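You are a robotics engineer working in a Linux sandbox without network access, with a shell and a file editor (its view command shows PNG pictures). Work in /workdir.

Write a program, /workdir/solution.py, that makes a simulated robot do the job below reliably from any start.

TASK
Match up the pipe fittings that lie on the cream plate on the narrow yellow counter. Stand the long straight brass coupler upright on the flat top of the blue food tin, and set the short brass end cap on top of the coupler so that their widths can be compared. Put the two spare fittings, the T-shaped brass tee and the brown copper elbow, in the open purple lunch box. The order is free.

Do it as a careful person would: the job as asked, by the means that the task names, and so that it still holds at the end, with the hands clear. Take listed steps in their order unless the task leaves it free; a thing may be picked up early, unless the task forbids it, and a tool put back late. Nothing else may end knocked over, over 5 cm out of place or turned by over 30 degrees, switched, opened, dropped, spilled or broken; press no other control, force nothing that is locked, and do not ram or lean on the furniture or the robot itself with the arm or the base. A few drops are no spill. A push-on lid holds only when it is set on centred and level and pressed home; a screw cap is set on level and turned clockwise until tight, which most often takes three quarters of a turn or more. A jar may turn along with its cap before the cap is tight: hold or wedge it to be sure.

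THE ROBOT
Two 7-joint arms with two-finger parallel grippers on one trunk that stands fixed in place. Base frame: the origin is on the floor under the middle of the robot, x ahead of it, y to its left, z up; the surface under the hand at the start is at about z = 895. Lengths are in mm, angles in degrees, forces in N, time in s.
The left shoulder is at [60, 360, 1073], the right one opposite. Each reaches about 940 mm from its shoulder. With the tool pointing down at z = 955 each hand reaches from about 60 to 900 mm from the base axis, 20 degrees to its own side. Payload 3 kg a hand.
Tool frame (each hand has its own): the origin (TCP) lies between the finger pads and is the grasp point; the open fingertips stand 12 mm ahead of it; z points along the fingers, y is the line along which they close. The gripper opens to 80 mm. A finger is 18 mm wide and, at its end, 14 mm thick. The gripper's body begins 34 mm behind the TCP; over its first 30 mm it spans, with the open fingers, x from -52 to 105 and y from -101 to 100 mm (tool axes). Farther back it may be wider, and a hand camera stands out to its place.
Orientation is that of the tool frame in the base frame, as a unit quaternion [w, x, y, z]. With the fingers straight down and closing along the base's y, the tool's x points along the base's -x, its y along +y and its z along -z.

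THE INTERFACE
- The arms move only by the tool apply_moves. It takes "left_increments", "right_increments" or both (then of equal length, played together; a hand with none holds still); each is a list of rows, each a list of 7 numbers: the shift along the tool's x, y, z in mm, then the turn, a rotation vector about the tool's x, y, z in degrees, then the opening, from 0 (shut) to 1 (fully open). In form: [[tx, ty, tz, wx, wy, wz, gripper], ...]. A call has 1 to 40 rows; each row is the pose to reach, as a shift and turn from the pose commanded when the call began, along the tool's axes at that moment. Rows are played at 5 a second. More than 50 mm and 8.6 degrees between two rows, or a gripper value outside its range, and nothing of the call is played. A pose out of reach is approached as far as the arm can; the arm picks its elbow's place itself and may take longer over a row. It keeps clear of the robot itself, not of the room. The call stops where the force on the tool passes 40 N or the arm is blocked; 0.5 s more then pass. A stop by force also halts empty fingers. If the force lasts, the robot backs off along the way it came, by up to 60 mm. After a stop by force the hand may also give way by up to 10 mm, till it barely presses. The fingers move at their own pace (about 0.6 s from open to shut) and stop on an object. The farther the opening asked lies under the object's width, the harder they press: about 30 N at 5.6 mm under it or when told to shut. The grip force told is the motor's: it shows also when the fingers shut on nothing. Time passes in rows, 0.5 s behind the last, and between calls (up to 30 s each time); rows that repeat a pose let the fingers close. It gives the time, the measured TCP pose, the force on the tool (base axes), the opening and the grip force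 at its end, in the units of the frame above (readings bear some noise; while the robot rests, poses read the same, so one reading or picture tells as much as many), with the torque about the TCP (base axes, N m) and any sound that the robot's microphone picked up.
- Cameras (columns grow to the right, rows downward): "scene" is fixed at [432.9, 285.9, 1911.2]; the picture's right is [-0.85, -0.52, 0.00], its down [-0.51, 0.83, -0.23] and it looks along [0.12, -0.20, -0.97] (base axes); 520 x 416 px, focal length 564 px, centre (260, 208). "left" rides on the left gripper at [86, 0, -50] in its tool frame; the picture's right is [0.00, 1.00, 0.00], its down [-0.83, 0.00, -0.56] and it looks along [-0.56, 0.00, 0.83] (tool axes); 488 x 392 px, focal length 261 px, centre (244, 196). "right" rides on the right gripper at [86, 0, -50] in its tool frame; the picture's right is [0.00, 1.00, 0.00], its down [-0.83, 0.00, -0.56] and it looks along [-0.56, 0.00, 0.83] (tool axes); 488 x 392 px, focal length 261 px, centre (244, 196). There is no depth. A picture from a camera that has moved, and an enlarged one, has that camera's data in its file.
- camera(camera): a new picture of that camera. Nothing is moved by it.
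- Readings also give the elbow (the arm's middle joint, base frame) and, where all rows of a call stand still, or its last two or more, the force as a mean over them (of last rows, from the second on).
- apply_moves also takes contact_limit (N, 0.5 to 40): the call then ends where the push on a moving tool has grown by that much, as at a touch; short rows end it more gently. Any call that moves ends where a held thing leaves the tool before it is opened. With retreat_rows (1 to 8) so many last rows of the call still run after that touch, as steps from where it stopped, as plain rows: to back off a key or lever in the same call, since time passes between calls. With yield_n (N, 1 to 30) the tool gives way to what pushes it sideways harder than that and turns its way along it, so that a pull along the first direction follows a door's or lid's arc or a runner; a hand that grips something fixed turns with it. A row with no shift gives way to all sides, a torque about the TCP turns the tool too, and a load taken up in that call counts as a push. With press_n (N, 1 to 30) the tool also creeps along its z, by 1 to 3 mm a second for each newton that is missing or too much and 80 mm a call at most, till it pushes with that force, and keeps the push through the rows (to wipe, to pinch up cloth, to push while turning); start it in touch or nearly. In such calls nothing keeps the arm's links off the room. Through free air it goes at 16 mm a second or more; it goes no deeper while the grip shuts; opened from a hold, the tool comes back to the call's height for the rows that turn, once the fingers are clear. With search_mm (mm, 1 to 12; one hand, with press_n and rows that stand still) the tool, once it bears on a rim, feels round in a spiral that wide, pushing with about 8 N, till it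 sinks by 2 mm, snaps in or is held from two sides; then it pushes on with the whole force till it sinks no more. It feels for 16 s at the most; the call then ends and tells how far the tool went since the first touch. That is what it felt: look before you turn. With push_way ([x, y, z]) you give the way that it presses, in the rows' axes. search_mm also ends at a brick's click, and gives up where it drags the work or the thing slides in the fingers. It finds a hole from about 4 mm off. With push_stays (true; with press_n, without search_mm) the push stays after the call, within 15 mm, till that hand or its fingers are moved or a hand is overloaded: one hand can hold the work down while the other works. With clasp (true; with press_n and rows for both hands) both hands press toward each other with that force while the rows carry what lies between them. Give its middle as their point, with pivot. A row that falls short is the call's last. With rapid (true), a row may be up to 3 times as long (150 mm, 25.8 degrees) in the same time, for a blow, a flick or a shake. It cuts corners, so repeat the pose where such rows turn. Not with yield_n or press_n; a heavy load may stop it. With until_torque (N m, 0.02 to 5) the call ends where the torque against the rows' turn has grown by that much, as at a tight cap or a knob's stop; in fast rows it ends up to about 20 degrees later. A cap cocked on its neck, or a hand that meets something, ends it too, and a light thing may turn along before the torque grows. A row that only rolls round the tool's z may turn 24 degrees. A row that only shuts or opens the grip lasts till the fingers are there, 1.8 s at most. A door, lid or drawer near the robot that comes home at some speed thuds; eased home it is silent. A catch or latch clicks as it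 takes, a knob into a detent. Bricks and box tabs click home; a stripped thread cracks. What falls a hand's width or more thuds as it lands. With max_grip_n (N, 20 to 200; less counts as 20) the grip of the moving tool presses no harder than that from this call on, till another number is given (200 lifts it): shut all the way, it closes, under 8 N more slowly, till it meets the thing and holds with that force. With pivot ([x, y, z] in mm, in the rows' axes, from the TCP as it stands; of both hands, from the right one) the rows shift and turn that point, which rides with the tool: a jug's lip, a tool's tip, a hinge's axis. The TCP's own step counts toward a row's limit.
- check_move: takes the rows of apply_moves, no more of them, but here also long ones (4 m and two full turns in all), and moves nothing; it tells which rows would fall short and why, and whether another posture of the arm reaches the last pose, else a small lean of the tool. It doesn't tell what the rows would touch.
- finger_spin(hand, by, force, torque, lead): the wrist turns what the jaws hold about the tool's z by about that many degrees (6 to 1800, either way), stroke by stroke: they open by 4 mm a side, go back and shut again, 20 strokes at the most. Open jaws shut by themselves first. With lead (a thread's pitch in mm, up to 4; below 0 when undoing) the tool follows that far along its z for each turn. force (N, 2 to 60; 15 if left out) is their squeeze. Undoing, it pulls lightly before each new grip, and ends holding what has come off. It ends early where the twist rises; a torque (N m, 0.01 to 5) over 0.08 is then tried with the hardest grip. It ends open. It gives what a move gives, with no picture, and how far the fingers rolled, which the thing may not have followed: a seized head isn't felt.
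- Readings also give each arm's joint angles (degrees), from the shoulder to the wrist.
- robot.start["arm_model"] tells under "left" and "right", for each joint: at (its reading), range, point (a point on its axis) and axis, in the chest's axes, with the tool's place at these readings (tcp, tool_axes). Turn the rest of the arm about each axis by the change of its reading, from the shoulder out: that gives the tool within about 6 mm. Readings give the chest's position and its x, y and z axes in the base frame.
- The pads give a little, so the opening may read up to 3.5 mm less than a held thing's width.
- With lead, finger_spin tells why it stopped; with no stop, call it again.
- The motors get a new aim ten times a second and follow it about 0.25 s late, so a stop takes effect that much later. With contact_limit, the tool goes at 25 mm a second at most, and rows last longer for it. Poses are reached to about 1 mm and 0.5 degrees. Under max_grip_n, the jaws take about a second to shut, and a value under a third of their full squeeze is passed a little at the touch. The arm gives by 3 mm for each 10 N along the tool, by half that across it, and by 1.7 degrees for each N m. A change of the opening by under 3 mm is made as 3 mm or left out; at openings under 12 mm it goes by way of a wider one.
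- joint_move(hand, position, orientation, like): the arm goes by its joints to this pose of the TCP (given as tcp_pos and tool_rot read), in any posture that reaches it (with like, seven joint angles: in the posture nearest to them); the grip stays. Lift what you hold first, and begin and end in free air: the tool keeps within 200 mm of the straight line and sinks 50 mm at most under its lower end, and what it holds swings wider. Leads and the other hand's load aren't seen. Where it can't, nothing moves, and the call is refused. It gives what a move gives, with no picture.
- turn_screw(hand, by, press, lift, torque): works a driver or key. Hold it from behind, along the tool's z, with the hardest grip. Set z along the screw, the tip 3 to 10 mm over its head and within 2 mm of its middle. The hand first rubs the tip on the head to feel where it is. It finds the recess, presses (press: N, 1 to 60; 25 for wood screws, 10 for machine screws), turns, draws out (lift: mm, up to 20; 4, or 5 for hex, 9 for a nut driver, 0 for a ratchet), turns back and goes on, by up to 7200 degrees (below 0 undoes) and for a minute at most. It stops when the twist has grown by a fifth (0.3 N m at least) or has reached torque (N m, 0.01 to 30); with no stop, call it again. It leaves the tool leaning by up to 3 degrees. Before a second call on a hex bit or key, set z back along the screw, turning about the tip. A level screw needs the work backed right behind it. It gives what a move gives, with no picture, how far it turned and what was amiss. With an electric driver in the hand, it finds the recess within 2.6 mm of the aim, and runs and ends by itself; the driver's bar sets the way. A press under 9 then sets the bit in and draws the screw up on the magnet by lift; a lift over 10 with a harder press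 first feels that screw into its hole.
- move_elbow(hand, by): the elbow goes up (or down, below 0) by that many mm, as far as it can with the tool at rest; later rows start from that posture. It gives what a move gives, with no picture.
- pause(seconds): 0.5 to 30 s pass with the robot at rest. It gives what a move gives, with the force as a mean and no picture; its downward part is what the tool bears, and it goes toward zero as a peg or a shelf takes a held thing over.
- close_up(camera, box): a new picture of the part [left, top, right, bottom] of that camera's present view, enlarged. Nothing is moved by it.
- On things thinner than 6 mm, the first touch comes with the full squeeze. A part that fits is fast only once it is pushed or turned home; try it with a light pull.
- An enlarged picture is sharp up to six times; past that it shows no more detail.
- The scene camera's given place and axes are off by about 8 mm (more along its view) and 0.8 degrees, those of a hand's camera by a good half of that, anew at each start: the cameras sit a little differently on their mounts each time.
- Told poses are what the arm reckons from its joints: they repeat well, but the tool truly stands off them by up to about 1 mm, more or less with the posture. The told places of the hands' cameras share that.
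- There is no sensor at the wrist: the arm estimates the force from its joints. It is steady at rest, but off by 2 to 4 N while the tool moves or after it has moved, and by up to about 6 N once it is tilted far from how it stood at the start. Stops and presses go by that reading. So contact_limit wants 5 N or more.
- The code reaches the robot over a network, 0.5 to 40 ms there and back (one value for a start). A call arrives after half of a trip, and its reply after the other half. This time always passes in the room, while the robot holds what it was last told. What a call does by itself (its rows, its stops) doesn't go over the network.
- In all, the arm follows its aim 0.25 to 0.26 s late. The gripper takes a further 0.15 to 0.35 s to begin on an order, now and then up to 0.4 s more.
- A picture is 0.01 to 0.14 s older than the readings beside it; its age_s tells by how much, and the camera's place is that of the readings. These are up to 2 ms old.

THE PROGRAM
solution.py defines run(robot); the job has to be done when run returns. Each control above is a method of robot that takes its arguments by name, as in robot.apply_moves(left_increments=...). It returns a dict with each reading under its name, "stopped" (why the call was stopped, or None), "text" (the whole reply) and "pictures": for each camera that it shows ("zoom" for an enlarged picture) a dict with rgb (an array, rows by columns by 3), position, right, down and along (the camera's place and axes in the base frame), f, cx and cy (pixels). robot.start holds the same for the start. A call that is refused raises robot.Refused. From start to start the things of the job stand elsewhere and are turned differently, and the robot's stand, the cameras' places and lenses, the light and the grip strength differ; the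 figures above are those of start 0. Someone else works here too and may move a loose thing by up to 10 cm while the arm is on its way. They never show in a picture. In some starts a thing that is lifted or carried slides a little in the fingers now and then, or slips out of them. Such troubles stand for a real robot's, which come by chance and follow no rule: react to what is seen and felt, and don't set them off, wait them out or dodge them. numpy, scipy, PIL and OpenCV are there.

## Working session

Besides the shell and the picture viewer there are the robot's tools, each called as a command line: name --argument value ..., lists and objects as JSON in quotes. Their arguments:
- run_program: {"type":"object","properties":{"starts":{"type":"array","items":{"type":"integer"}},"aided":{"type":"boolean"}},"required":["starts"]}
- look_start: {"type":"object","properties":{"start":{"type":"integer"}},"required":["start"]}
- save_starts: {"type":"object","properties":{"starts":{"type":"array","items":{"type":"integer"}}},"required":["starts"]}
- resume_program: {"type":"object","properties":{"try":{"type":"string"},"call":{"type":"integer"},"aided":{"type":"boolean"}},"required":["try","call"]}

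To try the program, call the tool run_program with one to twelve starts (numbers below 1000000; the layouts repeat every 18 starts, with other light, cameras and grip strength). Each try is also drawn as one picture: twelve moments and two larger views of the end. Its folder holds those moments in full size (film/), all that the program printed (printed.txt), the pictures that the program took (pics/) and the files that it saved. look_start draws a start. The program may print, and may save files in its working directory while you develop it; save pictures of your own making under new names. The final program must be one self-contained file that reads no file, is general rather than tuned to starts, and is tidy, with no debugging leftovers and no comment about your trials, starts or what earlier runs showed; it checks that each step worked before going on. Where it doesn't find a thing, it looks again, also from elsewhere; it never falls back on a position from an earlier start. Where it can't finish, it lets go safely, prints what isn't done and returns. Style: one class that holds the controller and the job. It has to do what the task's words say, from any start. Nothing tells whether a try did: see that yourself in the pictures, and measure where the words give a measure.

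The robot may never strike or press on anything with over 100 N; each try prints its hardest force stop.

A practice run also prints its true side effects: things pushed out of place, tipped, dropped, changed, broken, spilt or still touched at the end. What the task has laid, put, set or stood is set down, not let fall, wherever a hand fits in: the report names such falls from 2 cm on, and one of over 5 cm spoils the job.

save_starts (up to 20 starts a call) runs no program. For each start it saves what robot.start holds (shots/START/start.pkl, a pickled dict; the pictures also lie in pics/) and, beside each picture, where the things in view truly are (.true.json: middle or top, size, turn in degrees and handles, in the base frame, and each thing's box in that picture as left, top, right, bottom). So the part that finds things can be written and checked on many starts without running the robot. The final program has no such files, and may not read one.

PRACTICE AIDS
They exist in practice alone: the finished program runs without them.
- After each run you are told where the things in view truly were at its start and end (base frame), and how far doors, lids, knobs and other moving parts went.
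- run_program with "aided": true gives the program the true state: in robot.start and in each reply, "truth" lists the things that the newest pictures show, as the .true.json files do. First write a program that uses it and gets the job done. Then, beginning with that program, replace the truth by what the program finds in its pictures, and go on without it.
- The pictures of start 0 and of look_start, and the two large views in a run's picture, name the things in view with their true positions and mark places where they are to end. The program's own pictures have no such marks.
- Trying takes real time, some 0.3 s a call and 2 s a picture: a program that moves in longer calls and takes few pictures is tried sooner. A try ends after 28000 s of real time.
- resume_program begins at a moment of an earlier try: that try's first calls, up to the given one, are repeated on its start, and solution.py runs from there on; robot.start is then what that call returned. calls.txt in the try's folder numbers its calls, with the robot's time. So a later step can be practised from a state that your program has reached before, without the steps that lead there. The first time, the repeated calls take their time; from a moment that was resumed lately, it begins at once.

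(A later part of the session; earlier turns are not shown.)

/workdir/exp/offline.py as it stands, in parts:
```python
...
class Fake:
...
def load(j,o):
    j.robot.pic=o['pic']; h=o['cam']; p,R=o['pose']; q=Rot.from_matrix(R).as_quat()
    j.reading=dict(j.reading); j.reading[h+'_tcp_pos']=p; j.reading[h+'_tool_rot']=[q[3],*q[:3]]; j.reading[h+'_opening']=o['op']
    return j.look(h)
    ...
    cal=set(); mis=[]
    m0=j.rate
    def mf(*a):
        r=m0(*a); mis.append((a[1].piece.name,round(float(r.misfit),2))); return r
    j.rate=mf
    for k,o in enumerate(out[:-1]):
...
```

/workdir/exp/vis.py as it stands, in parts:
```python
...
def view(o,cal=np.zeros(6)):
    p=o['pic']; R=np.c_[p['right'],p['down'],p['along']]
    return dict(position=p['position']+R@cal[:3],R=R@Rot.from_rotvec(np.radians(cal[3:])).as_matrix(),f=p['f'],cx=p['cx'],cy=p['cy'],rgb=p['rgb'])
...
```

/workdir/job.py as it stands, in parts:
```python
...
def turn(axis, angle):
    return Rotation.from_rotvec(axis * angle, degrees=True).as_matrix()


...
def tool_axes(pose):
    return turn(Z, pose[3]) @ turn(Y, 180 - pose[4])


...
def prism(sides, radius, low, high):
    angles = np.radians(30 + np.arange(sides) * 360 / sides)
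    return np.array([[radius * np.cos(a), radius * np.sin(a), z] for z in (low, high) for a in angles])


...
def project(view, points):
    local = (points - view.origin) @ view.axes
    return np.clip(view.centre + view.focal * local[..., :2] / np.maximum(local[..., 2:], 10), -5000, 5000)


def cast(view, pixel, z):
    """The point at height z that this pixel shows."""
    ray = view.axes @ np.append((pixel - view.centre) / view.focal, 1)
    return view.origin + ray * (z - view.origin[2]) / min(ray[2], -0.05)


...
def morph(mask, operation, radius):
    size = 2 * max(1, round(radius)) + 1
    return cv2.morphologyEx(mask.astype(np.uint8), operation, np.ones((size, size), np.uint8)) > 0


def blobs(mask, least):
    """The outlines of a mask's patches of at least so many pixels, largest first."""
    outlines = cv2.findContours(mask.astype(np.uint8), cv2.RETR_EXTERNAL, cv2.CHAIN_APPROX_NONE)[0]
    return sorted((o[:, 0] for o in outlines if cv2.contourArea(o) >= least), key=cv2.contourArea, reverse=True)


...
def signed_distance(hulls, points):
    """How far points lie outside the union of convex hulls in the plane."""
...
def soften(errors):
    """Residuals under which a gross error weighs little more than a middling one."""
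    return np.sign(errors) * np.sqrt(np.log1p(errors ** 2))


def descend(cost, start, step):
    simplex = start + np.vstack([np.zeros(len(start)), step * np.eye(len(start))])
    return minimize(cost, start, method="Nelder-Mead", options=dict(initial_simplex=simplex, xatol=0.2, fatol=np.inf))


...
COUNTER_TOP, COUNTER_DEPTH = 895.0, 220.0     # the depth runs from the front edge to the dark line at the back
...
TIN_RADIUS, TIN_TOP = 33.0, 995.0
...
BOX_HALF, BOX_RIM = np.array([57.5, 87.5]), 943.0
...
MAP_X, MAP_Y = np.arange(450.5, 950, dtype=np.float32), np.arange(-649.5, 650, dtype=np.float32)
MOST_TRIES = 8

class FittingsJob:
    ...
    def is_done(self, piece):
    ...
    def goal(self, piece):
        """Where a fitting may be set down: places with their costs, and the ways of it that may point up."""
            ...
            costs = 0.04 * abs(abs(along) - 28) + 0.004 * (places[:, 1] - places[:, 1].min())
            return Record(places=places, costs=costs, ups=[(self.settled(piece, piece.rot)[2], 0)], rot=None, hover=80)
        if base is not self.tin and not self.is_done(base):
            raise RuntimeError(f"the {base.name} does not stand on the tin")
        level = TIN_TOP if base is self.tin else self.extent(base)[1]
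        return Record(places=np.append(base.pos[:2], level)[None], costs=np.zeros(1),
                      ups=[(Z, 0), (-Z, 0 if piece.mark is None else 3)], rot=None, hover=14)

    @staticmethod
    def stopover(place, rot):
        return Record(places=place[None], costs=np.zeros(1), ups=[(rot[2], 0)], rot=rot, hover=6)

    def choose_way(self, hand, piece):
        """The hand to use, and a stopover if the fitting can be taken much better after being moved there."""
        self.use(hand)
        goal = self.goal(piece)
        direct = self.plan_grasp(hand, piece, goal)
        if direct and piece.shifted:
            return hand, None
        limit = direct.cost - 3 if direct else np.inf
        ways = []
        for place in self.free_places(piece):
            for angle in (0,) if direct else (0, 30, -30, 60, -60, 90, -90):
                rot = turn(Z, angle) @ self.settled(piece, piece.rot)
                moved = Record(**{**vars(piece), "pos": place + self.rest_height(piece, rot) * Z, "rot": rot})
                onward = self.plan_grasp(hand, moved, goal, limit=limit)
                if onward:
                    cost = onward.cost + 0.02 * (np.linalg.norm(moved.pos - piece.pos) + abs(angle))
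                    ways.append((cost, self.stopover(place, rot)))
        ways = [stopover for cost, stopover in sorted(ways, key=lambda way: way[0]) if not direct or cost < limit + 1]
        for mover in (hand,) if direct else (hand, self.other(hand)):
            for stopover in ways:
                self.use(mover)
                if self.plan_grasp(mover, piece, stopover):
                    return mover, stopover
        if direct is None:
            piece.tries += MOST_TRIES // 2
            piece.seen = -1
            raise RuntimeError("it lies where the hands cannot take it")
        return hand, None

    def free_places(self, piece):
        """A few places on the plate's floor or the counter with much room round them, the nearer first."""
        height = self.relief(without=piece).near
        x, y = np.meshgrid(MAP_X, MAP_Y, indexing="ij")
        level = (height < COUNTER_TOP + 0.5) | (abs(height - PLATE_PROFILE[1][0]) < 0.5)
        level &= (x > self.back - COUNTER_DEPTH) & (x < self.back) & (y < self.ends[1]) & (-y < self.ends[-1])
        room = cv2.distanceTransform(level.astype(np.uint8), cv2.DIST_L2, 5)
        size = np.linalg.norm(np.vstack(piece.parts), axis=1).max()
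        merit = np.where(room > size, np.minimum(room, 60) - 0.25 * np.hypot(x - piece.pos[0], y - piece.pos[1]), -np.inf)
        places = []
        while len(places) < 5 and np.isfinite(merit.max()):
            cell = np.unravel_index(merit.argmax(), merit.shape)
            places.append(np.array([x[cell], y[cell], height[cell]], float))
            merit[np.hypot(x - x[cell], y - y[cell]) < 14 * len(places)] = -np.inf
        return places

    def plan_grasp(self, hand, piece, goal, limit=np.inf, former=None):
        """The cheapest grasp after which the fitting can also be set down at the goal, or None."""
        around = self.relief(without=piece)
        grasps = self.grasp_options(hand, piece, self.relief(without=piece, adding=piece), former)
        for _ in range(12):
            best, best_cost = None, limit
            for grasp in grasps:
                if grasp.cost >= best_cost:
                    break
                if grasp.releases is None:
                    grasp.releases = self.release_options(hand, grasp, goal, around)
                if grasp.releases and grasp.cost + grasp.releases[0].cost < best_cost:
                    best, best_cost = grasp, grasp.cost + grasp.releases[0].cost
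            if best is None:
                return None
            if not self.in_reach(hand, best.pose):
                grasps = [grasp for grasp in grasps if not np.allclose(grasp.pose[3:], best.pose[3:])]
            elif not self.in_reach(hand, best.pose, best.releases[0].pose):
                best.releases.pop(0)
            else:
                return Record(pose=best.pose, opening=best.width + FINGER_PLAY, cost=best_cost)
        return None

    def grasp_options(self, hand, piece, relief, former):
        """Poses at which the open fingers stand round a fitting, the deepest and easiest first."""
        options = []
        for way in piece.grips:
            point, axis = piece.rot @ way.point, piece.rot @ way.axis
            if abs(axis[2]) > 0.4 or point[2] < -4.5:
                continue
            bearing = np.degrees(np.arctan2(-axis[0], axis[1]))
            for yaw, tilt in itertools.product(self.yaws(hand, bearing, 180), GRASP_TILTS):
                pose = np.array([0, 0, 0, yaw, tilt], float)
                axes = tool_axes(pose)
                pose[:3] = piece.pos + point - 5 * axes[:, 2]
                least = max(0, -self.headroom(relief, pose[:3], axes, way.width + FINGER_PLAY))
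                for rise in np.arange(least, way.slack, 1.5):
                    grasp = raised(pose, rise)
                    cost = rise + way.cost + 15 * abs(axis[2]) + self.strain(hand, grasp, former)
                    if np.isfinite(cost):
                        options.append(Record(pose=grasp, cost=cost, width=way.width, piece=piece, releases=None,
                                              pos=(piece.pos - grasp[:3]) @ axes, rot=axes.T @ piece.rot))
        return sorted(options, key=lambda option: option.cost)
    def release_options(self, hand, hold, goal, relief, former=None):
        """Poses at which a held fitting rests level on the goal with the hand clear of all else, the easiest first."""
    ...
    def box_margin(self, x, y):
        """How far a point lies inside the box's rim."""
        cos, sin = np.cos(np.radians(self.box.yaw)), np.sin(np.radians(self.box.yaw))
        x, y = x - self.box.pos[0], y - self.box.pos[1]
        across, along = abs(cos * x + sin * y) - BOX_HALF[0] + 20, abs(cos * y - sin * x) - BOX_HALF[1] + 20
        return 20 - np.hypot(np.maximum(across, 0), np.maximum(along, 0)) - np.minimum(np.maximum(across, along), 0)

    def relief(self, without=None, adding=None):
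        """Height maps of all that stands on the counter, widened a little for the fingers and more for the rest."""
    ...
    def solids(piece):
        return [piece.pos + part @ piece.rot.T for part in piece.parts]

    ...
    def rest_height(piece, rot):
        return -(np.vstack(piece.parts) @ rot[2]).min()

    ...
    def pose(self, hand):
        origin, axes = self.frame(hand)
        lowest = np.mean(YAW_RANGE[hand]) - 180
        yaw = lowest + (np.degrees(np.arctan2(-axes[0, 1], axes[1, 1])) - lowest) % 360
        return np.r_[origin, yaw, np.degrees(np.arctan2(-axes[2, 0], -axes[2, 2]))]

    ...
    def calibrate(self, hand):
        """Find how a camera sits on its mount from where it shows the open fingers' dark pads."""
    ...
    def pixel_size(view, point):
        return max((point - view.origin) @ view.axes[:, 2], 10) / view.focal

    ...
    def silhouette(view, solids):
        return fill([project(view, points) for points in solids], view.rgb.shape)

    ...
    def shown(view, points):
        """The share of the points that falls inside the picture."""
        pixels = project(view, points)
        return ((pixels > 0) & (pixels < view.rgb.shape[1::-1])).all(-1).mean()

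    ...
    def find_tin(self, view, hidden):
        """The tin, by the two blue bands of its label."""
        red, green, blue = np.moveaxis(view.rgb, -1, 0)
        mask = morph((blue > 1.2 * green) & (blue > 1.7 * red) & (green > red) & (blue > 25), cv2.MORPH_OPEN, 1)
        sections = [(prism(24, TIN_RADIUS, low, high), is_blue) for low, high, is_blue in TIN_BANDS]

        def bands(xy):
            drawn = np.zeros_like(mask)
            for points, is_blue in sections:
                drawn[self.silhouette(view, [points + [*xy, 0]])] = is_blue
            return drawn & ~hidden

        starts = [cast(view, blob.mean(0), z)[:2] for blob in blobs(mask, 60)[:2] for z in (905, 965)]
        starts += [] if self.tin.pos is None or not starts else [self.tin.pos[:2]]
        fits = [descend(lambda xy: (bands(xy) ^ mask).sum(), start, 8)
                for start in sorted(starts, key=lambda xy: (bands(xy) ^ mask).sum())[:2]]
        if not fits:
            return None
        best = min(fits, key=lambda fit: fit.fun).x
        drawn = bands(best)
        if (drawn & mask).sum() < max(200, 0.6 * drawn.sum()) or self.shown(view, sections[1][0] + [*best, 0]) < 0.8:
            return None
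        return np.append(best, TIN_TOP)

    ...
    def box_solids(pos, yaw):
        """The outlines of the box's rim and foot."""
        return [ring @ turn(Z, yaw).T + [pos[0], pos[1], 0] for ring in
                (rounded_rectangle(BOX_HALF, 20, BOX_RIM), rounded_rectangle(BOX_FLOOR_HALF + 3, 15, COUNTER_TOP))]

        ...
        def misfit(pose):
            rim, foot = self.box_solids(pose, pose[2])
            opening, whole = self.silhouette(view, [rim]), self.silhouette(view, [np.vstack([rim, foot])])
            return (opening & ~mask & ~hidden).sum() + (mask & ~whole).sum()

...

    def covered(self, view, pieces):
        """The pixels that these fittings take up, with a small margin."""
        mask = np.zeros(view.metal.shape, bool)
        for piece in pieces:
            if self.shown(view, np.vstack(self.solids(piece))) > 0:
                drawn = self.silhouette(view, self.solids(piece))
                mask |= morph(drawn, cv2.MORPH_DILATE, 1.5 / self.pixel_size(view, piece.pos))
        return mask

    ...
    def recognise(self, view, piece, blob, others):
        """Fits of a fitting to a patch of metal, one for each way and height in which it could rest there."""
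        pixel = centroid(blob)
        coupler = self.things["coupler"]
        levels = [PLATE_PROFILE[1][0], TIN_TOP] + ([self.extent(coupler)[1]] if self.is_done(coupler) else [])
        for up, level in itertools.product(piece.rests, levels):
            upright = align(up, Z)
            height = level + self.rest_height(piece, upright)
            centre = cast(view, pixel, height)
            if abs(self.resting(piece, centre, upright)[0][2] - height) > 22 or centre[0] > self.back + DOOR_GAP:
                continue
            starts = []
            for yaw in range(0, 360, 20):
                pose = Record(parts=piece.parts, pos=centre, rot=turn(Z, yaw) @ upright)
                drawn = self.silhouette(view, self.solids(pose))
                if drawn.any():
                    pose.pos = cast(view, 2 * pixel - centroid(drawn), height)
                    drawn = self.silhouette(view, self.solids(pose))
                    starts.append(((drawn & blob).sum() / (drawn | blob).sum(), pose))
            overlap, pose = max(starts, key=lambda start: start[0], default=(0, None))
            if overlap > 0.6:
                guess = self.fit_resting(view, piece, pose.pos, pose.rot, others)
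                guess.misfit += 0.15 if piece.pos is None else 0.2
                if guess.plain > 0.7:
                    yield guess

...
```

View /workdir/pics/z.png

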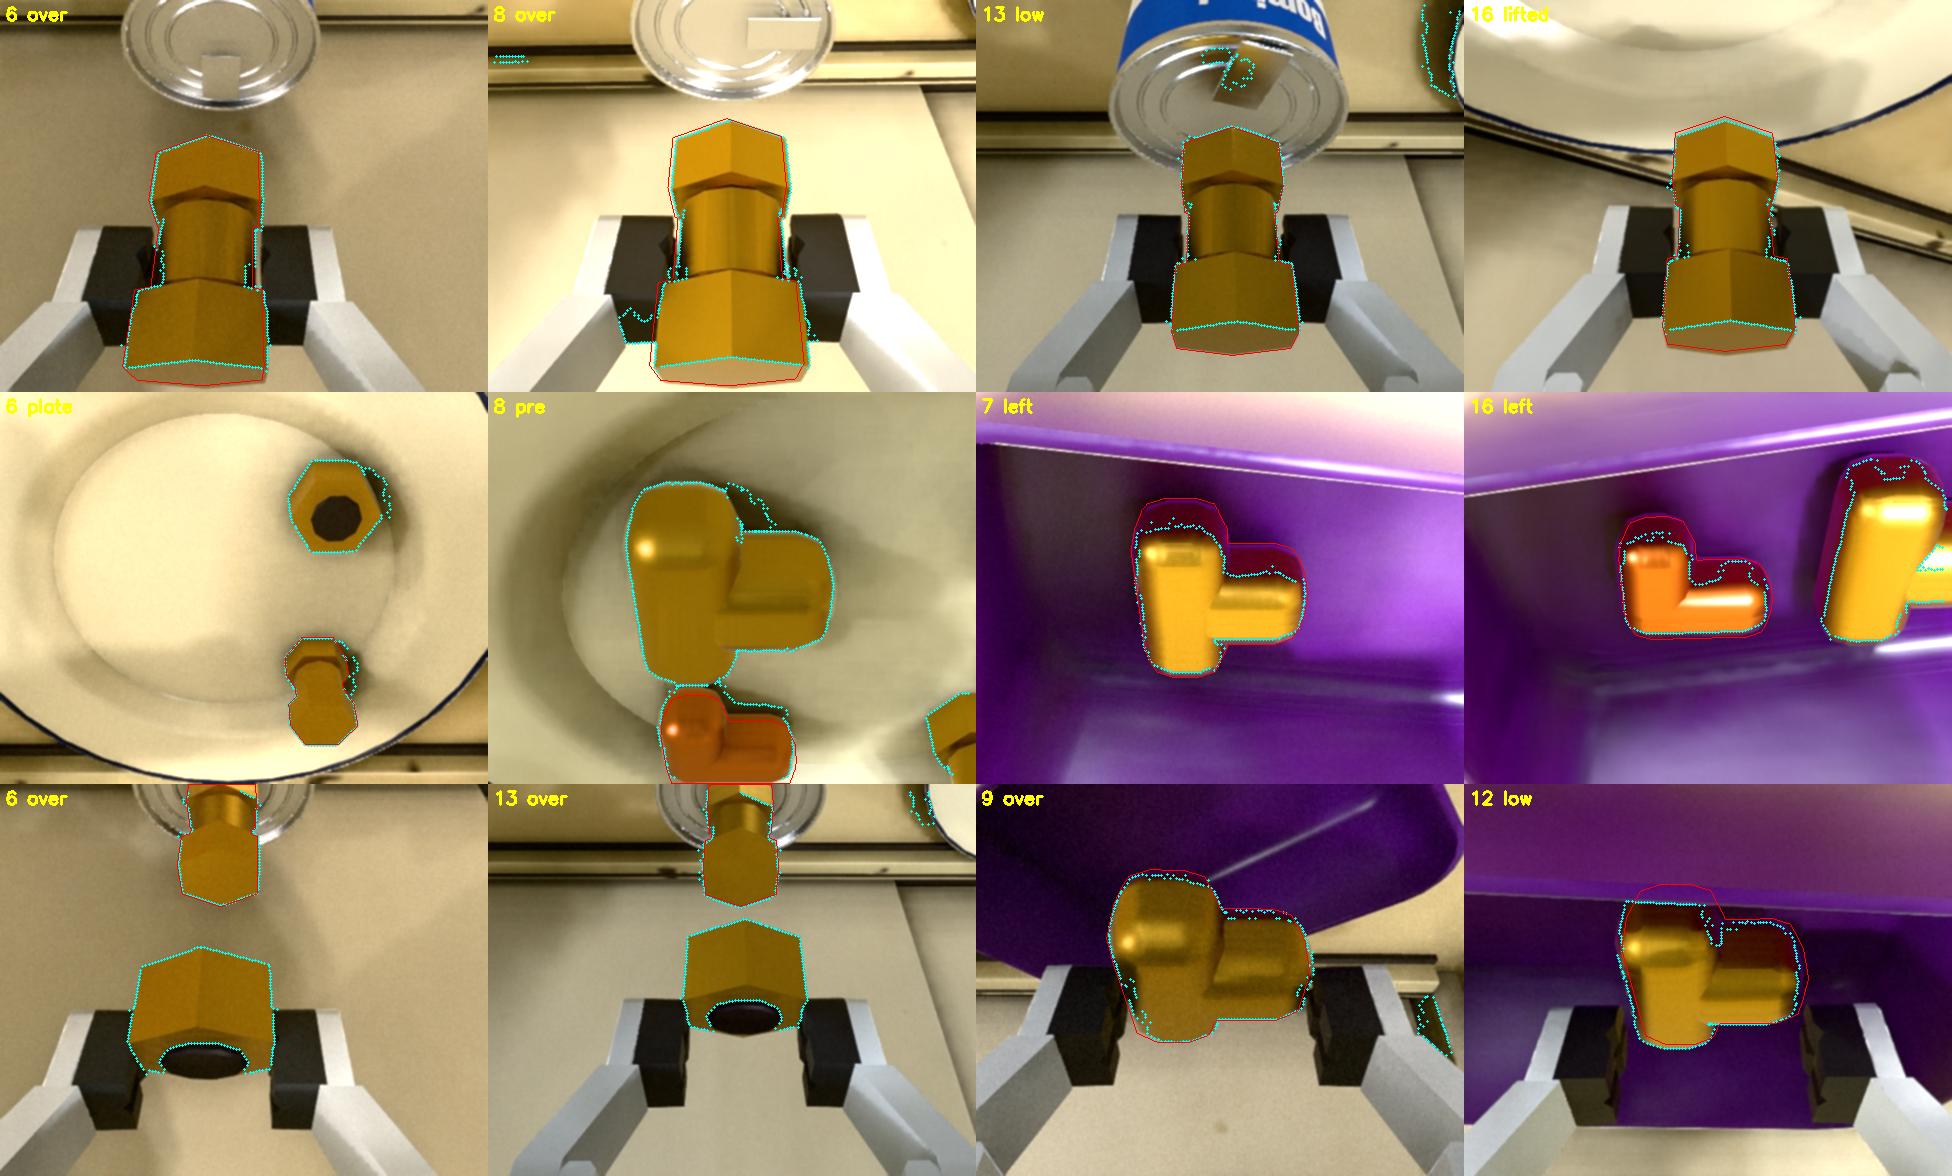

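```bash
cd /workdir && python3 - <<'E'
s=open('job.py').read()
a=s.index("    @staticmethod\n    def mark_metal(view):")
b=s.index("    def covered(self, view, pieces):")
s=s[:a]+'''    @staticmethod
    def mark_metal(view):
        """Add to a view how warm each pixel's colour is, and which pixels are surely or maybe brass or copper."""
        red, green, blue = np.moveaxis(view.rgb, -1, 0)
        view.warmth = (red - blue) / (red + blue + 50)
        sure = (blue < 0.24 * red) & (green < 0.83 * red) & (view.warmth > 0.35)
        outlines = blobs(morph(morph(sure, cv2.MORPH_OPEN, 2), cv2.MORPH_CLOSE, 2), 120)
        view.metal = cv2.drawContours(np.zeros(sure.shape, np.uint8), outlines, -1, 1, cv2.FILLED) > 0
        view.metallic = view.metal | ((blue < 0.45 * red) & (green < 0.8 * red)) | ((blue < 0.8 * red) & (green < 0.5 * red))

    def hidden_parts(self, view, guess, others):
        """The pixels at which a fitting's edge need not show."""
        hidden = others | (view.fingers & ~morph(view.metal, cv2.MORPH_DILATE, 4))
        if guess.piece.mark is not None:
            discs = self.silhouette(view, [guess.pos + sign * guess.piece.mark @ guess.rot.T for sign in (1, -1)])
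            hidden |= morph(discs, cv2.MORPH_DILATE, 2) & ~morph(view.metal, cv2.MORPH_DILATE, 1)
        if self.box.pos is not None and self.box_margin(*guess.pos[:2]) > 0 and guess.pos[2] < BOX_RIM:
            hidden |= ~self.silhouette(view, self.box_solids(self.box.pos, self.box.yaw)[:1])
        hidden[:5] = hidden[-5:] = hidden[:, :5] = hidden[:, -5:] = True
        return hidden

    def trace(self, view, guess, others, reach):
        """Search that far across a guess's silhouette for steps from metal to background.

        Gives the steps' pixels and the number of places searched, and notes in the guess what share of its edge shows.
        """
        guess.drawn = self.silhouette(view, self.solids(guess))
        guess.hidden = self.hidden_parts(view, guess, others)
        rim = np.vstack([np.zeros((0, 2), int), *blobs(guess.drawn, 50)])[::3]
        plain = rim[~guess.hidden[rim[:, 1], rim[:, 0]]]
        guess.plain = len(plain) / max(len(rim), 1)
        if len(plain) == 0:
            return plain, 0
        soft = cv2.GaussianBlur(guess.drawn.astype(np.float32), (0, 0), 2)
        inward = np.dstack([cv2.Sobel(soft, -1, 1, 0), cv2.Sobel(soft, -1, 0, 1)])[plain[:, 1], plain[:, 0]]
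        inward /= np.linalg.norm(inward, axis=1, keepdims=True) + 1e-9
        span = max(3, reach / self.pixel_size(view, guess.pos))
        offsets = np.arange(-span - 2, span + 2, 0.5)
        probes = (plain[:, None] - offsets[:, None] * inward[:, None]).astype(np.float32)
        warmth = cv2.remap(view.warmth, probes[..., 0], probes[..., 1], cv2.INTER_LINEAR, borderMode=cv2.BORDER_REPLICATE)
        steps = warmth[:, :-6] - warmth[:, 6:]
        peaks = (steps[:, 1:-1] >= np.maximum(steps[:, :-2], steps[:, 2:])) & (steps[:, 1:-1] > 0.08)
        merit = peaks * np.sqrt(abs(steps[:, 1:-1])) * np.exp(-(offsets[4:-4] / span) ** 2)
        return probes[np.arange(len(plain)), merit.argmax(1) + 4][peaks.any(1)] + 0.5, len(plain)

    def fit(self, view, piece, pos, rot, others, axes, spread, floor=-np.inf):
        """The pose near this one that best suits the picture; `spread` tells how far it is likely to shift and turn."""
        size = self.pixel_size(view, pos)

        def posed(change):
            return Record(piece=piece, parts=piece.parts, pos=pos + axes @ change[:3], rot=turn(axes @ change[3:], 1) @ rot)

        def gaps(change, points):
            return size * signed_distance([project(view, part) for part in self.solids(posed(change))], points)

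        def residuals(change, points, tolerance):
            sunk = max(0, floor - (pos + axes @ change[:3])[2])
            return np.r_[np.sqrt(30 / len(points)) * soften(gaps(change, points) / tolerance),
                         1.5 * soften(change / spread), 2 * sunk]

        change = np.zeros(6)
        for reach in (6, 4, 2):
            points, _ = self.trace(view, posed(change), others, reach)
            if len(points) >= 12:
                change = least_squares(residuals, change, args=(points, reach / 4), x_scale=[1, 1, 1, 4, 4, 4],
                                       ftol=1e-3, max_nfev=20).x
        guess = posed(change)
        points, searched = self.trace(view, guess, others, 1.5)
        guess.misfit = np.inf
        if guess.plain > 0.3 and self.has_colour(view, guess, others):
            suited = np.clip(1.2 - abs(gaps(change, points)), 0, 1).sum() / searched
            guess.misfit = 1 - suited + (guess.drawn & ~guess.hidden & ~view.metallic).sum() / guess.drawn.sum()
        return guess

    def has_colour(self, view, guess, others):
        """Whether a guess lies in the picture and on enough metal of its fitting's kind."""
        own = guess.drawn & view.metal & ~others
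        if self.shown(view, np.vstack(self.solids(guess))) < 0.7 or own.sum() < max(100, 0.2 * guess.drawn.sum()):
            return False
        red, green = view.rgb[own][:, :2].T
        lit = red >= np.median(red)
        return (np.median(green[lit] / red[lit]) < 0.6) == guess.piece.copper

'''+s[b:]
s=s.replace("""        starts = [cast(view, blob.mean(0), z)[:2] for blob in blobs(mask, 60)[:2] for z in (905, 965)]
""","""        fronts = [cast(view, blob.mean(0), z)[:2] - view.origin[:2] for blob in blobs(mask, 60)[:3] for z in (920, 980)]
        starts = [view.origin[:2] + front * (1 + 0.75 * TIN_RADIUS / np.linalg.norm(front)) for front in fronts]
""").replace("max(200, 0.6 * drawn.sum())","max(200, 0.5 * drawn.sum())")
s=s.replace("if overlap > 0.6:","if overlap > 0.5:")
open('job.py','w').write(s)
s=open('exp/offline.py').read()
s=s.replace("""    m0=j.rate
    def mf(*a):
        r=m0(*a); mis.append((a[1].piece.name,round(float(r.misfit),2))); return r
    j.rate=mf""","""    m0=j.fit
    def mf(*a,**k):
        r=m0(*a,**k); mis.append((a[1].name,round(float(r.misfit),2))); return r
    j.fit=mf""")
open('exp/offline.py','w').write(s)
E
cd exp && time python3 offline.py 6 7 8 9 10 11 12 13 14 15 16 17 2>&1 | cut -c1-170 | tail -90
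```

```text
('box', 'overfull') 20 mean [ 1.3 -0.7  0.1] max [3.7 2.8 1.3]
('cap', 'held gripped') 12 mean [ 0.7 -0.5  0.1  0.3  8.4 22.8] max [ 2.5  1.9  1.   1.7 10.8 28. ]
('cap', 'held lifted') 12 mean [ 0.4 -0.3 -0.8  0.2  2.2  5.8] max [ 1.4  1.7  1.6  1.7  3.4 11. ]
('cap', 'held low') 12 mean [ 0.8  0.  -0.9  0.3  1.3  6.7] max [ 1.5  1.2  2.   1.4  3.3 16. ]
('cap', 'held over') 12 mean [ 0.7 -0.1 -0.8  0.1  0.9  5.6] max [ 2.   1.   1.9  1.5  3.2 13. ]
('cap', 'left') 12 mean [ 0.6 -0.2 -1.5  0.   0.4  2.9] max [1.5 1.3 3.  0.6 3.1 7. ]
('cap', 'plate') 24 mean [ 0.9 -0.3 -1.8 -1.9  1.6 19.5] max [ 2.6  2.   2.1  3.2  3.3 35. ]
('cap', 'pre') 12 mean [ 1.4 -0.5 -1.8 -0.8  1.2 10.7] max [ 3.3  1.8  2.1  1.1  1.7 14. ]
('cap', 'pre2') 12 mean [ 1.5 -0.6 -1.6 -0.9  1.4 10.5] max [ 3.5  1.6  2.3  1.5  2.  13. ]
('coupler', 'held gripped') 12 mean [ 0.2  0.1  0.1  2.4  1.2 17.8] max [ 3.3  1.6  2.7 29.9  6.8 49. ]
('coupler', 'held lifted') 12 mean [ 0.1  0.1  0.4 -0.1  0.3 11.6] max [ 1.   1.1  1.5  0.5  0.9 21. ]
('coupler', 'held low') 12 mean [ 0.1 -0.1  0.2  0.   0.9  9.5] max [ 1.1  0.8  0.8  0.4  1.4 17. ]
('coupler', 'held over') 12 mean [ 0.1 -0.1  0.3  0.   0.9  9.2] max [ 0.8  1.2  1.   0.3  1.5 19. ]
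('coupler', 'left') 22 mean [ 0.2 -0.1 -0.1 -0.2  0.4 25.7] max [ 1.7  1.5  1.2  0.9  1.5 42. ]
('coupler', 'lifted') 12 mean [ 1.   0.  -0.6 -2.2  0.3 19.9] max [ 2.   0.8  1.1  3.1  1.  23. ]
('coupler', 'low') 11 mean [ 0.4 -0.  -0.2 -0.1  0.3  4. ] max [1.7 1.5 1.2 0.9 1.5 7. ]
('coupler', 'over') 11 mean [ 0.5 -0.1 -0.3 -0.1  0.2  4.2] max [1.7 1.5 1.2 0.6 0.8 8. ]
('coupler', 'plate') 24 mean [ 0.9 -0.2 -0.7 -0.3  1.2 18.4] max [ 2.7  2.1  1.1  1.6  2.5 25. ]
('coupler', 'pre') 12 mean [ 0.3  0.2  0.5 -0.2  0.2  3.4] max [1.2 1.1 1.5 0.5 0.4 4. ]
('coupler', 'pre2') 12 mean [ 0.2 -0.1  0.2  0.1  0.2  4.8] max [0.8 1.1 1.2 0.6 0.3 6. ]
('elbow', 'gripped') 12 mean [ 1.1  0.2 -0.9 -1.3  0.6  5.6] max [2.8 1.3 1.3 3.5 0.9 9. ]
('elbow', 'held gripped') 12 mean [ 1.4  0.2 -0.7  0.8  0.5 11.5] max [ 2.4  1.4  1.4  1.8  1.7 14. ]
('elbow', 'held lifted') 12 mean [ 1.9  0.2 -1.1  0.6  0.1  8.2] max [ 2.6  1.1  1.6  1.6  1.1 10. ]
('elbow', 'held low') 12 mean [ 2.4  0.4 -1.   0.5  0.9 91.1] max [  3.7   1.5   1.8   1.3   5.5 900. ]
('elbow', 'held over') 12 mean [ 2.3  0.2 -1.2  0.4  0.1 11.2] max [ 3.   1.1  1.8  1.3  2.8 19. ]
('elbow', 'left') 12 mean [ 1.4  0.3 -1.5 -1.3  1.9 24.7] max [ 2.5  1.1  2.3  3.   6.  28. ]
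('elbow', 'plate') 12 mean [ 1.  -0.9 -1.  -1.2  1.5 23.5] max [ 3.4  3.   1.1  2.5  7.8 32. ]
('elbow', 'pre') 24 mean [ 1.4 -0.3 -1.  -0.4  1.7 10.1] max [ 3.4  2.   1.2  2.5  7.8 18. ]
('elbow', 'pre2') 24 mean [ 1.3 -0.  -1.  -0.5  0.9  6.8] max [ 2.8  1.7  1.3  3.5  1.8 12. ]
('plate', 'overfull') 2 mean [-4.5 -2.3  0. ] max [4.6 2.5 0. ]
('plate', 'survey') 48 mean [1.2 0.3 0. ] max [2.8 3.  0. ]
('tee', 'held gripped') 12 mean [ 1.2 -0.2 -0.6 -0.   1.4  9.7] max [ 2.2  1.   1.1  0.9  2.1 16. ]
('tee', 'held lifted') 12 mean [ 1.3 -0.1 -0.5 -0.2  0.5  6.3] max [ 2.2  0.9  1.3  0.6  1.4 10. ]
('tee', 'held low') 12 mean [ 1.7 -0.3 -0.3 -0.2  0.5 17.9] max [ 2.6  1.3  0.8  1.1  2.1 28. ]
('tee', 'held over') 12 mean [ 1.5 -0.  -0.7  0.   0.8 10.5] max [ 2.   1.2  1.2  0.6  2.5 16. ]
('tee', 'left') 17 mean [ 1.8  0.2 -1.6 -0.4  3.3 31.2] max [ 3.8  1.5  3.9  5.6  4.9 49. ]
('tee', 'low') 6 mean [ 1.8 -0.2 -1.5 -0.8  3.1 29.5] max [ 3.   1.1  2.3  1.4  4.5 45. ]
('tee', 'over') 4 mean [ 2.5 -0.1 -1.2 -0.6  2.9 23.5] max [ 3.2  1.1  1.4  1.4  3.6 38. ]
('tee', 'plate') 11 mean [ 0.6 -1.2 -1.2 -0.9  0.3 27. ] max [ 2.6  2.6  1.3  1.4  0.4 35. ]
('tee', 'pre') 12 mean [ 1.5 -0.7 -1.3 -0.5  1.6 17.8] max [ 2.5  1.6  1.5  0.9  3.5 24. ]
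('tee', 'pre2') 12 mean [ 1.5 -0.6 -1.2 -0.4  1.  13.6] max [ 2.2  1.3  1.5  1.   1.5 19. ]
('tin', 'overfull') 22 mean [ 0.  -0.1  0. ] max [1.3 1.3 0. ]
('tin', 'survey') 4 mean [0.4 0.2 0. ] max [1.5 0.7 0. ]
missed ('elbow', 'lifted') 6:[inf] 7:[inf] 8:[inf] 9:[inf] 10:[inf] 11:[inf] 12:[inf] 13:[inf] 14:[inf] 15:[inf] 16:[inf] 17:[inf]
missed ('tee', 'low') 7:[inf] 8:[0.52] 11:[inf]
missed ('coupler', 'left') 13:[inf] 13:[inf]
missed ('coupler', 'over') 13:[inf]
missed ('coupler', 'low') 13:[inf]
{'survey': 0.07, 'plate': 0.67, 'pre': 0.03, 'pre2': 0.03, 'gripped': 0.08, 'lifted': 0.07, 'overfull': 0.05, 'over': 0.06, 'low': 0.07, 'left': 0.28}
real	0m52.961s
user	0m53.259s
sys	0m1.045s
```

```bash
cd /workdir && python3 - <<'E'
s=open('job.py').read()
s=s.replace("""        return probes[np.arange(len(plain)), merit.argmax(1) + 4][peaks.any(1)] + 0.5, len(plain)
""","""        edges = probes[np.arange(len(plain)), merit.argmax(1) + 4] - EDGE_BLUR * inward + 0.5
        return edges[peaks.any(1)], len(plain)
""")
s=s.replace("MOST_TRIES = 8","EDGE_BLUR = 0.8      # pixels by which blur makes a step in warmth seem to lie inside the metal\nMOST_TRIES = 8")
s=s.replace("suited = np.clip(1.2 - abs(gaps(change, points)), 0, 1).sum() / searched","suited = np.clip(1.1 + size - abs(gaps(change, points)), 0, 1).sum() / searched")
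open('job.py','w').write(s)
E
cd exp && python3 offline.py 6 7 8 9 10 11 12 13 14 15 16 17 2>&1 | cut -c1-170 | grep -v "gripped\|'pre'\|lifted\|low"; cat > dbg3.py <<'E'
from offline import *
s=13
out=pickle.load(open(f'/workdir/runs/006_start{s}/out.pkl','rb')); j=J.FittingsJob(Fake(pickle.load(open(f'/workdir/shots/{s}/start.pkl','rb'))))
for q in (0,21): load(j,out[q]); print(j.calibrate(out[q]['cam']))
for k in (29,38):
    o=out[k]; v=load(j,o); print(j.find_tin(v,v.fingers),o['truth']['food tin']['centre'])
    red, green, blue = np.moveaxis(v.rgb, -1, 0)
    mask = J.morph((blue > 1.2 * green) & (blue > 1.7 * red) & (green > red) & (blue > 25), cv2.MORPH_OPEN, 1)
    drawn=np.zeros_like(mask); c=o['truth']['food tin']['centre']
    for lo,hi,b in J.TIN_BANDS: drawn[j.silhouette(v,[J.prism(24,33,lo,hi)+[*c[:2],0]])]=b
    m2=(blue > 1.15 * green) & (blue > 1.35 * red) & (green > red) & (blue > 25)
    print(drawn.sum(),(drawn&mask).sum(),(mask&~drawn).sum(),(drawn&m2).sum(),(m2&~drawn).sum())
E
python3 dbg3.py
```

```text
('box', 'overfull') 20 mean [ 1.3 -0.7  0.2] max [3.7 2.8 1.3]
('cap', 'held over') 12 mean [-0.4 -0.1 -0.3  0.1  0.9  4.5] max [ 1.5  1.   1.2  1.6  3.1 10. ]
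('cap', 'left') 12 mean [-0.2 -0.2 -0.3  0.   0.3  3.1] max [1.6 1.3 1.8 0.5 3.  4. ]
('cap', 'plate') 24 mean [ 0.5 -0.4 -1.2 -1.1  0.8  7. ] max [ 2.   2.2  1.7  2.3  1.3 12. ]
('cap', 'pre2') 12 mean [ 1.  -0.3 -1.1 -1.   1.  10.2] max [ 3.   1.2  2.   1.4  1.3 13. ]
('coupler', 'held over') 12 mean [-0.7 -0.1  0.5  0.   1.3  7.8] max [ 1.3  1.2  1.2  0.3  2.  15. ]
('coupler', 'left') 22 mean [-0.7 -0.1  0.9 -0.2  0.3 27.5] max [ 1.9  1.4  2.1  0.9  1.2 43. ]
('coupler', 'over') 11 mean [-0.5 -0.1  0.8 -0.1  0.1  3.6] max [1.5 1.4 2.1 0.7 1.  7. ]
('coupler', 'plate') 24 mean [ 0.2 -0.5  0.1  0.6  0.4 12. ] max [ 2.6  2.2  0.5  1.5  1.1 16. ]
('coupler', 'pre2') 12 mean [-0.4 -0.4  0.7  0.1  0.3  4.2] max [1.2 1.5 1.7 0.6 0.5 5. ]
('elbow', 'held over') 12 mean [ 0.5  0.2 -0.4  0.3  0.   8.6] max [ 1.6  1.   1.2  1.2  2.5 12. ]
('elbow', 'left') 12 mean [ 1.1  0.2 -1.3 -0.6  0.5 11.4] max [ 2.   1.   2.1  1.3  1.1 13. ]
('elbow', 'plate') 12 mean [ 0.3 -0.9 -0.3 -0.1  0.4  3. ] max [2.5 2.9 0.6 0.8 0.6 5. ]
('elbow', 'pre2') 24 mean [ 0.3 -0.  -0.5 -0.1  0.6  3.3] max [1.5 1.7 1.1 1.9 0.9 6. ]
('plate', 'overfull') 2 mean [-4.5 -2.3  0. ] max [4.6 2.5 0. ]
('plate', 'survey') 48 mean [1.2 0.3 0. ] max [2.8 3.  0. ]
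('tee', 'held over') 12 mean [ 0.6 -0.  -0.3  0.   0.8  7.6] max [ 1.2  1.2  0.8  0.8  2.4 14. ]
('tee', 'left') 19 mean [ 1.5  0.2 -1.4  0.1  1.9 21.7] max [ 3.3  1.3  3.4  4.8  3.8 44. ]
('tee', 'over') 4 mean [ 2.1 -0.1 -1.  -0.3  1.3 13.8] max [ 2.6  1.2  1.4  1.   1.5 27. ]
('tee', 'plate') 12 mean [ 0.3 -1.1 -0.7 -0.8  0.2  7.9] max [ 2.2  2.5  1.1  1.3  0.4 12. ]
('tee', 'pre2') 12 mean [ 1.  -0.6 -0.9 -0.4  1.   7.3] max [ 1.8  1.3  1.4  1.   1.3 10. ]
('tin', 'overfull') 22 mean [ 0.  -0.1  0. ] max [1.3 1.3 0. ]
('tin', 'survey') 4 mean [0.4 0.2 0. ] max [1.5 0.7 0. ]
missed ('coupler', 'left') 13:[inf] 13:[inf]
missed ('coupler', 'over') 13:[inf]
True
True
None [704.0, -223.0, 945.0]
3507 1595 51 2010 190
None [704.0, -223.0, 945.0]
2705 1102 4 1543 37
```

```bash
cd /workdir && python3 - <<'E'
s=open('job.py').read()
s=s.replace("(blue > 1.2 * green) & (blue > 1.7 * red) & (green > red) & (blue > 25)","(blue > 1.15 * green) & (blue > 1.4 * red) & (green > red) & (blue > 25)")
s=s.replace("""        fronts = [cast""","""        def misfit(xy):
            drawn = bands(xy)
            return 0.5 * (drawn & ~mask).sum() + (mask & ~drawn).sum()

        fronts = [cast""")
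s=s.replace("""        fits = [descend(lambda xy: (bands(xy) ^ mask).sum(), start, 8)
                for start in sorted(starts, key=lambda xy: (bands(xy) ^ mask).sum())[:2]]
        if not fits:
            return None
        best = min(fits, key=lambda fit: fit.fun).x
        drawn = bands(best)
        if (drawn & mask).sum() < max(200, 0.5 * drawn.sum()) or self.shown(view, sections[1][0] + [*best, 0]) < 0.8:
            return None
""","""        if not starts:
            return None
        starts += [] if self.tin.pos is None else [self.tin.pos[:2]]
        best = min((descend(misfit, start, 8) for start in sorted(starts, key=misfit)[:3]), key=lambda fit: fit.fun).x
        drawn, whole = bands(best), prism(24, TIN_RADIUS, COUNTER_TOP, TIN_TOP) + [*best, 0]
        stray = mask & ~drawn & morph(self.silhouette(view, [whole]), cv2.MORPH_DILATE, 10)
        if (drawn & mask).sum() < max(200, 0.35 * drawn.sum(), 2.5 * stray.sum()) or self.shown(view, whole) < 0.8:
            return None
""").replace("""        starts += [] if self.tin.pos is None or not starts else [self.tin.pos[:2]]
""","")
open('job.py','w').write(s)
E
cd exp && python3 offline.py 6 9 11 13 2>&1 | cut -c1-170 | grep "tin\|missed\|ERR"
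cat > plan.py <<'E'
from offline import *
def world(px,py,tin,box):
    j=J.FittingsJob(Fake(pickle.load(open('/workdir/shots/0/start.pkl','rb'))))
    j.park=lambda h:None
    j.plate.pos=np.array([px,py,900.]); j.back=px+106; j.tin.pos=np.array([px+tin[0],py+tin[1],995.]); j.box.pos=np.array([px+box[0],py+box[1],899.]); j.box.yaw=box[2]
    for n,o in (('coupler',(41,40,21)),('cap',(-39,40,8.2)),('tee',(-26,-28,11)),('elbow',(37,-30,9))):
        p=j.things[n]; p.pos=np.array([px,py,900.])+o; p.rot=np.eye(3)
    return j
def sim(j):
  for p in j.pieces:
    h='left' if p.base=='box' else 'right'
    for k in range(3):
        t0=time.time(); d=j.plan_grasp(h,p,j.goal(p)); 
        hh,st=j.choose_way(h,p); t1=time.time()-t0
        print(p.name,'direct',d and (np.r_[d.pose[:3]-p.pos,d.pose[3:]],d.opening,round(d.cost,1)),'stop',st and (hh,st.places[0]-p.pos,np.degrees(np.arctan2(*(st.rot@p.rot.T)[1::-1,0])).round()),round(t1,1))
        if not st: break
        p.rot=st.rot; p.pos=st.places[0]+j.rest_height(p,st.rot)*J.Z; p.shifted=True
    g=j.goal(p); gr=j.plan_grasp(h,p,g); ax=J.tool_axes(gr.pose)
    r=j.release_options(h,J.Record(piece=p,width=gr.opening-11,pos=(p.pos-gr.pose[:3])@ax,rot=ax.T@p.rot),g,j.relief(without=p))[0]
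    a2=J.tool_axes(r.pose); p.pos=r.pose[:3]+a2@ax.T@(p.pos-gr.pose[:3]); p.rot=a2@ax.T@p.rot
    print('    release',r.pose,round(r.cost,1),j.is_done(p))
if __name__=='__main__':
    sim(world(674,50,(-32,-214),(-38,366,93))); print(); sim(world(724,-50,(69,-171),(30,230,-17)))
E
python3 plan.py | sed 's/np.float64//g;s/array//g'
```

```text
('tin', 'overfull') 8 mean [-0.1  0.1  0. ] max [0.8 0.5 0. ]
missed ('elbow', 'lifted') 6:[inf] 9:[inf] 11:[inf] 13:[inf]
missed ('tee', 'low') 11:[inf]
coupler direct (([-0.9, -0.5,  9.9, 30. , 12. ]), 35.0, (0.8)) stop None 0.6
    release [ 641.  -164.  1025.9    0.    12. ] 0.2 True
cap direct (([  1.8,  -1.1,  12.9, -30. , -25. ]), 38.8, (11.9)) stop ('right', ([ 36.5, -11.5,  -8.2]), (0.0)) 0.7
cap direct (([ 0. ,  0. ,  5.3, 30. ,  0. ]), 38.8, (1.1)) stop None 0.2
    release [ 642.  -164.  1050.5    0.     0. ] 0.2 True
tee direct (([  1. ,   0. ,  10.3,   0. , -12. ]), 51.3, (6.6)) stop ('left', ([  7.5,  13.5, -11. ]), (0.0)) 0.7
tee direct (([0., 0., 5., 0., 0.]), 51.3, (0.5)) stop None 0.2
    release [604.  414.3 915.    0.    0. ] 0.3 True
elbow direct (([-15. ,  -9.6,  11.5,   0. ,  12. ]), 28.6, (12.4)) stop ('left', ([-22.5,  15.5,  -9. ]), (0.0)) 0.6
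elbow direct (([7., 0., 5., 0., 0.]), 47.3, (0.5)) stop None 0.2
    release [667.  417.3 913.    0.    0. ] 0.4 True

coupler direct (([-0.9, -0.5,  9.9, 30. , 12. ]), 35.0, (1.0)) stop None 0.6
    release [ 792.  -221.  1025.9    0.    12. ] 0.3 True
cap direct (([  1.3,  -0.8,  13.7, 150. ,  18. ]), 38.8, (11.9)) stop ('right', ([ 36.5, -11.5,  -8.2]), (0.0)) 0.6
cap direct (([-0.5, -0.3,  6.2, 30. ,  6. ]), 38.8, (2.4)) stop None 0.2
    release [ 792.5 -221.  1051.4    0.     6. ] 0.7 True
tee direct (([-0.5,  0. , 12.7,  0. ,  6. ]), 51.3, (8.0)) stop ('left', ([  7.5,  13.5, -11. ]), (0.0)) 0.7
tee direct (([0., 0., 5., 0., 0.]), 51.3, (0.8)) stop None 0.2
    release [747. 157. 915.   0.   0.] 0.4 True
elbow direct (([-15. ,  -9.6,  11.5,   0. ,  12. ]), 28.6, (14.1)) stop ('left', ([-42.5,  35.5,  -9. ]), (0.0)) 0.8
elbow direct (([  0. ,  -9.6,   5. , -90. ,   0. ]), 41.6, (2.8)) stop None 0.2
    release [770.6 203.  913.    0.    0. ] 0.6 True
```

```bash
cd /workdir && cat > dev.py <<'E'


# ---- development logging
import time as _time, traceback as _tb
_N={'coupler':'pipe coupler','cap':'pipe cap','tee':'pipe tee','elbow':'pipe elbow','tin':'food tin','box':'lunch box','plate':'enamel plate'}
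def _say(*a):
    with np.printoptions(suppress=True,precision=1,linewidth=250), open('log.txt','a') as f: print(*a,file=f)
class _Spy:
    def __init__(s,r): s.r=r; s.start=r.start; s.Refused=r.Refused; s.n=0; s.truth={}; s.t=0
    def __getattr__(s,name):
        def call(**k):
            s.n+=1; rep=getattr(s.r,name)(**k)
            for t in rep.get('truth') or []: s.truth[t['name']]=t
            if name=='apply_moves':
                h=[x for x in k if x.endswith('_increments')][0][:-11]; s.t=rep['time']
                _say(s.n,f"{rep['time']:.1f}",h[0],len(k[h+'_increments']),s.job.__class__.pose(Record(frame=lambda hh:(np.array(rep[h+'_tcp_pos']),Rotation.from_quat(np.roll(rep[h+'_tool_rot'],-1)).as_matrix())),h),'op',rep[h+'_opening'],rep[h+'_grasp_force'],'F',rep[h+'_force'],k.get('contact_limit',''),(rep['stopped'] or '')[:110],[l for l in rep['text'].split('\n') if 'sound' in l or 'short' in l] or '')
            elif name=='check_move' and 'short' in rep['text']: _say(s.n,'check',rep['text'][:200].replace('\n',' '))
            return rep
        return call
class Dev(FittingsJob):
    def tell(s,t):
        T=s.robot.truth.get(_N[t.name]); o=f"{t.name}"
        if t.pos is None: return o+':None'
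        with np.printoptions(suppress=True,precision=1):
            o+=f"{t.pos}"
            if t in s.pieces: o+=f"t{np.degrees(np.arccos(np.clip(t.rot[2,2],-1,1))):.0f}"
            if T: o+=f"e{(t.pos-T['centre'])[:3 if t in s.pieces else 2]}"+(f"T{T['tilt']}" if T['tilt'] else '')
        return o
    def fit(s,*a,**k):
        g=super().fit(*a,**k); s.mis.append(f"{g.piece.name[:3]}{g.misfit:.2f}"); return g
    def observe(s,hand,*a,**k):
        s.mis=[]; seen=super().observe(hand,*a,**k)
        _say(s.robot.n,'  SEE',*[s.tell(t) for t in seen],*(['LOAD',s.tell(s.load.piece),s.load.pos] if s.load else []),'|',*s.mis[:10]); return seen
    def calibrate(s,hand):
        r=super().calibrate(hand); _say('cal',hand,r,s.cameras[hand].error); return r
    def find_counter(s,*a):
        super().find_counter(*a); _say('counter',s.back,s.ends,*[s.tell(t) for t in (s.plate,s.tin,s.box)])
    def choose_way(s,hand,piece):
        t=_time.process_time(); r=super().choose_way(hand,piece); _say('WAY',piece.name,r[0],r[1] and r[1].places[0],f'{_time.process_time()-t:.1f}s'); return r
    def attempt(s,what,step,*a):
        def logged(*a):
            try: step(*a)
            except (RuntimeError,s.robot.Refused) as e: _say('FAIL',what,e); raise
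        _say('STEP',what); super().attempt(what,logged,*a)
def run(robot):
    spy=_Spy(robot); job=spy.job=globals().get('Test',Dev)(spy)
    try: job.run()
    except Exception: print(_tb.format_exc()[-900:])
    print('calls',spy.n,'time',spy.t)
E
cat job.py dev.py > solution.py
```

```text
(no output)
```

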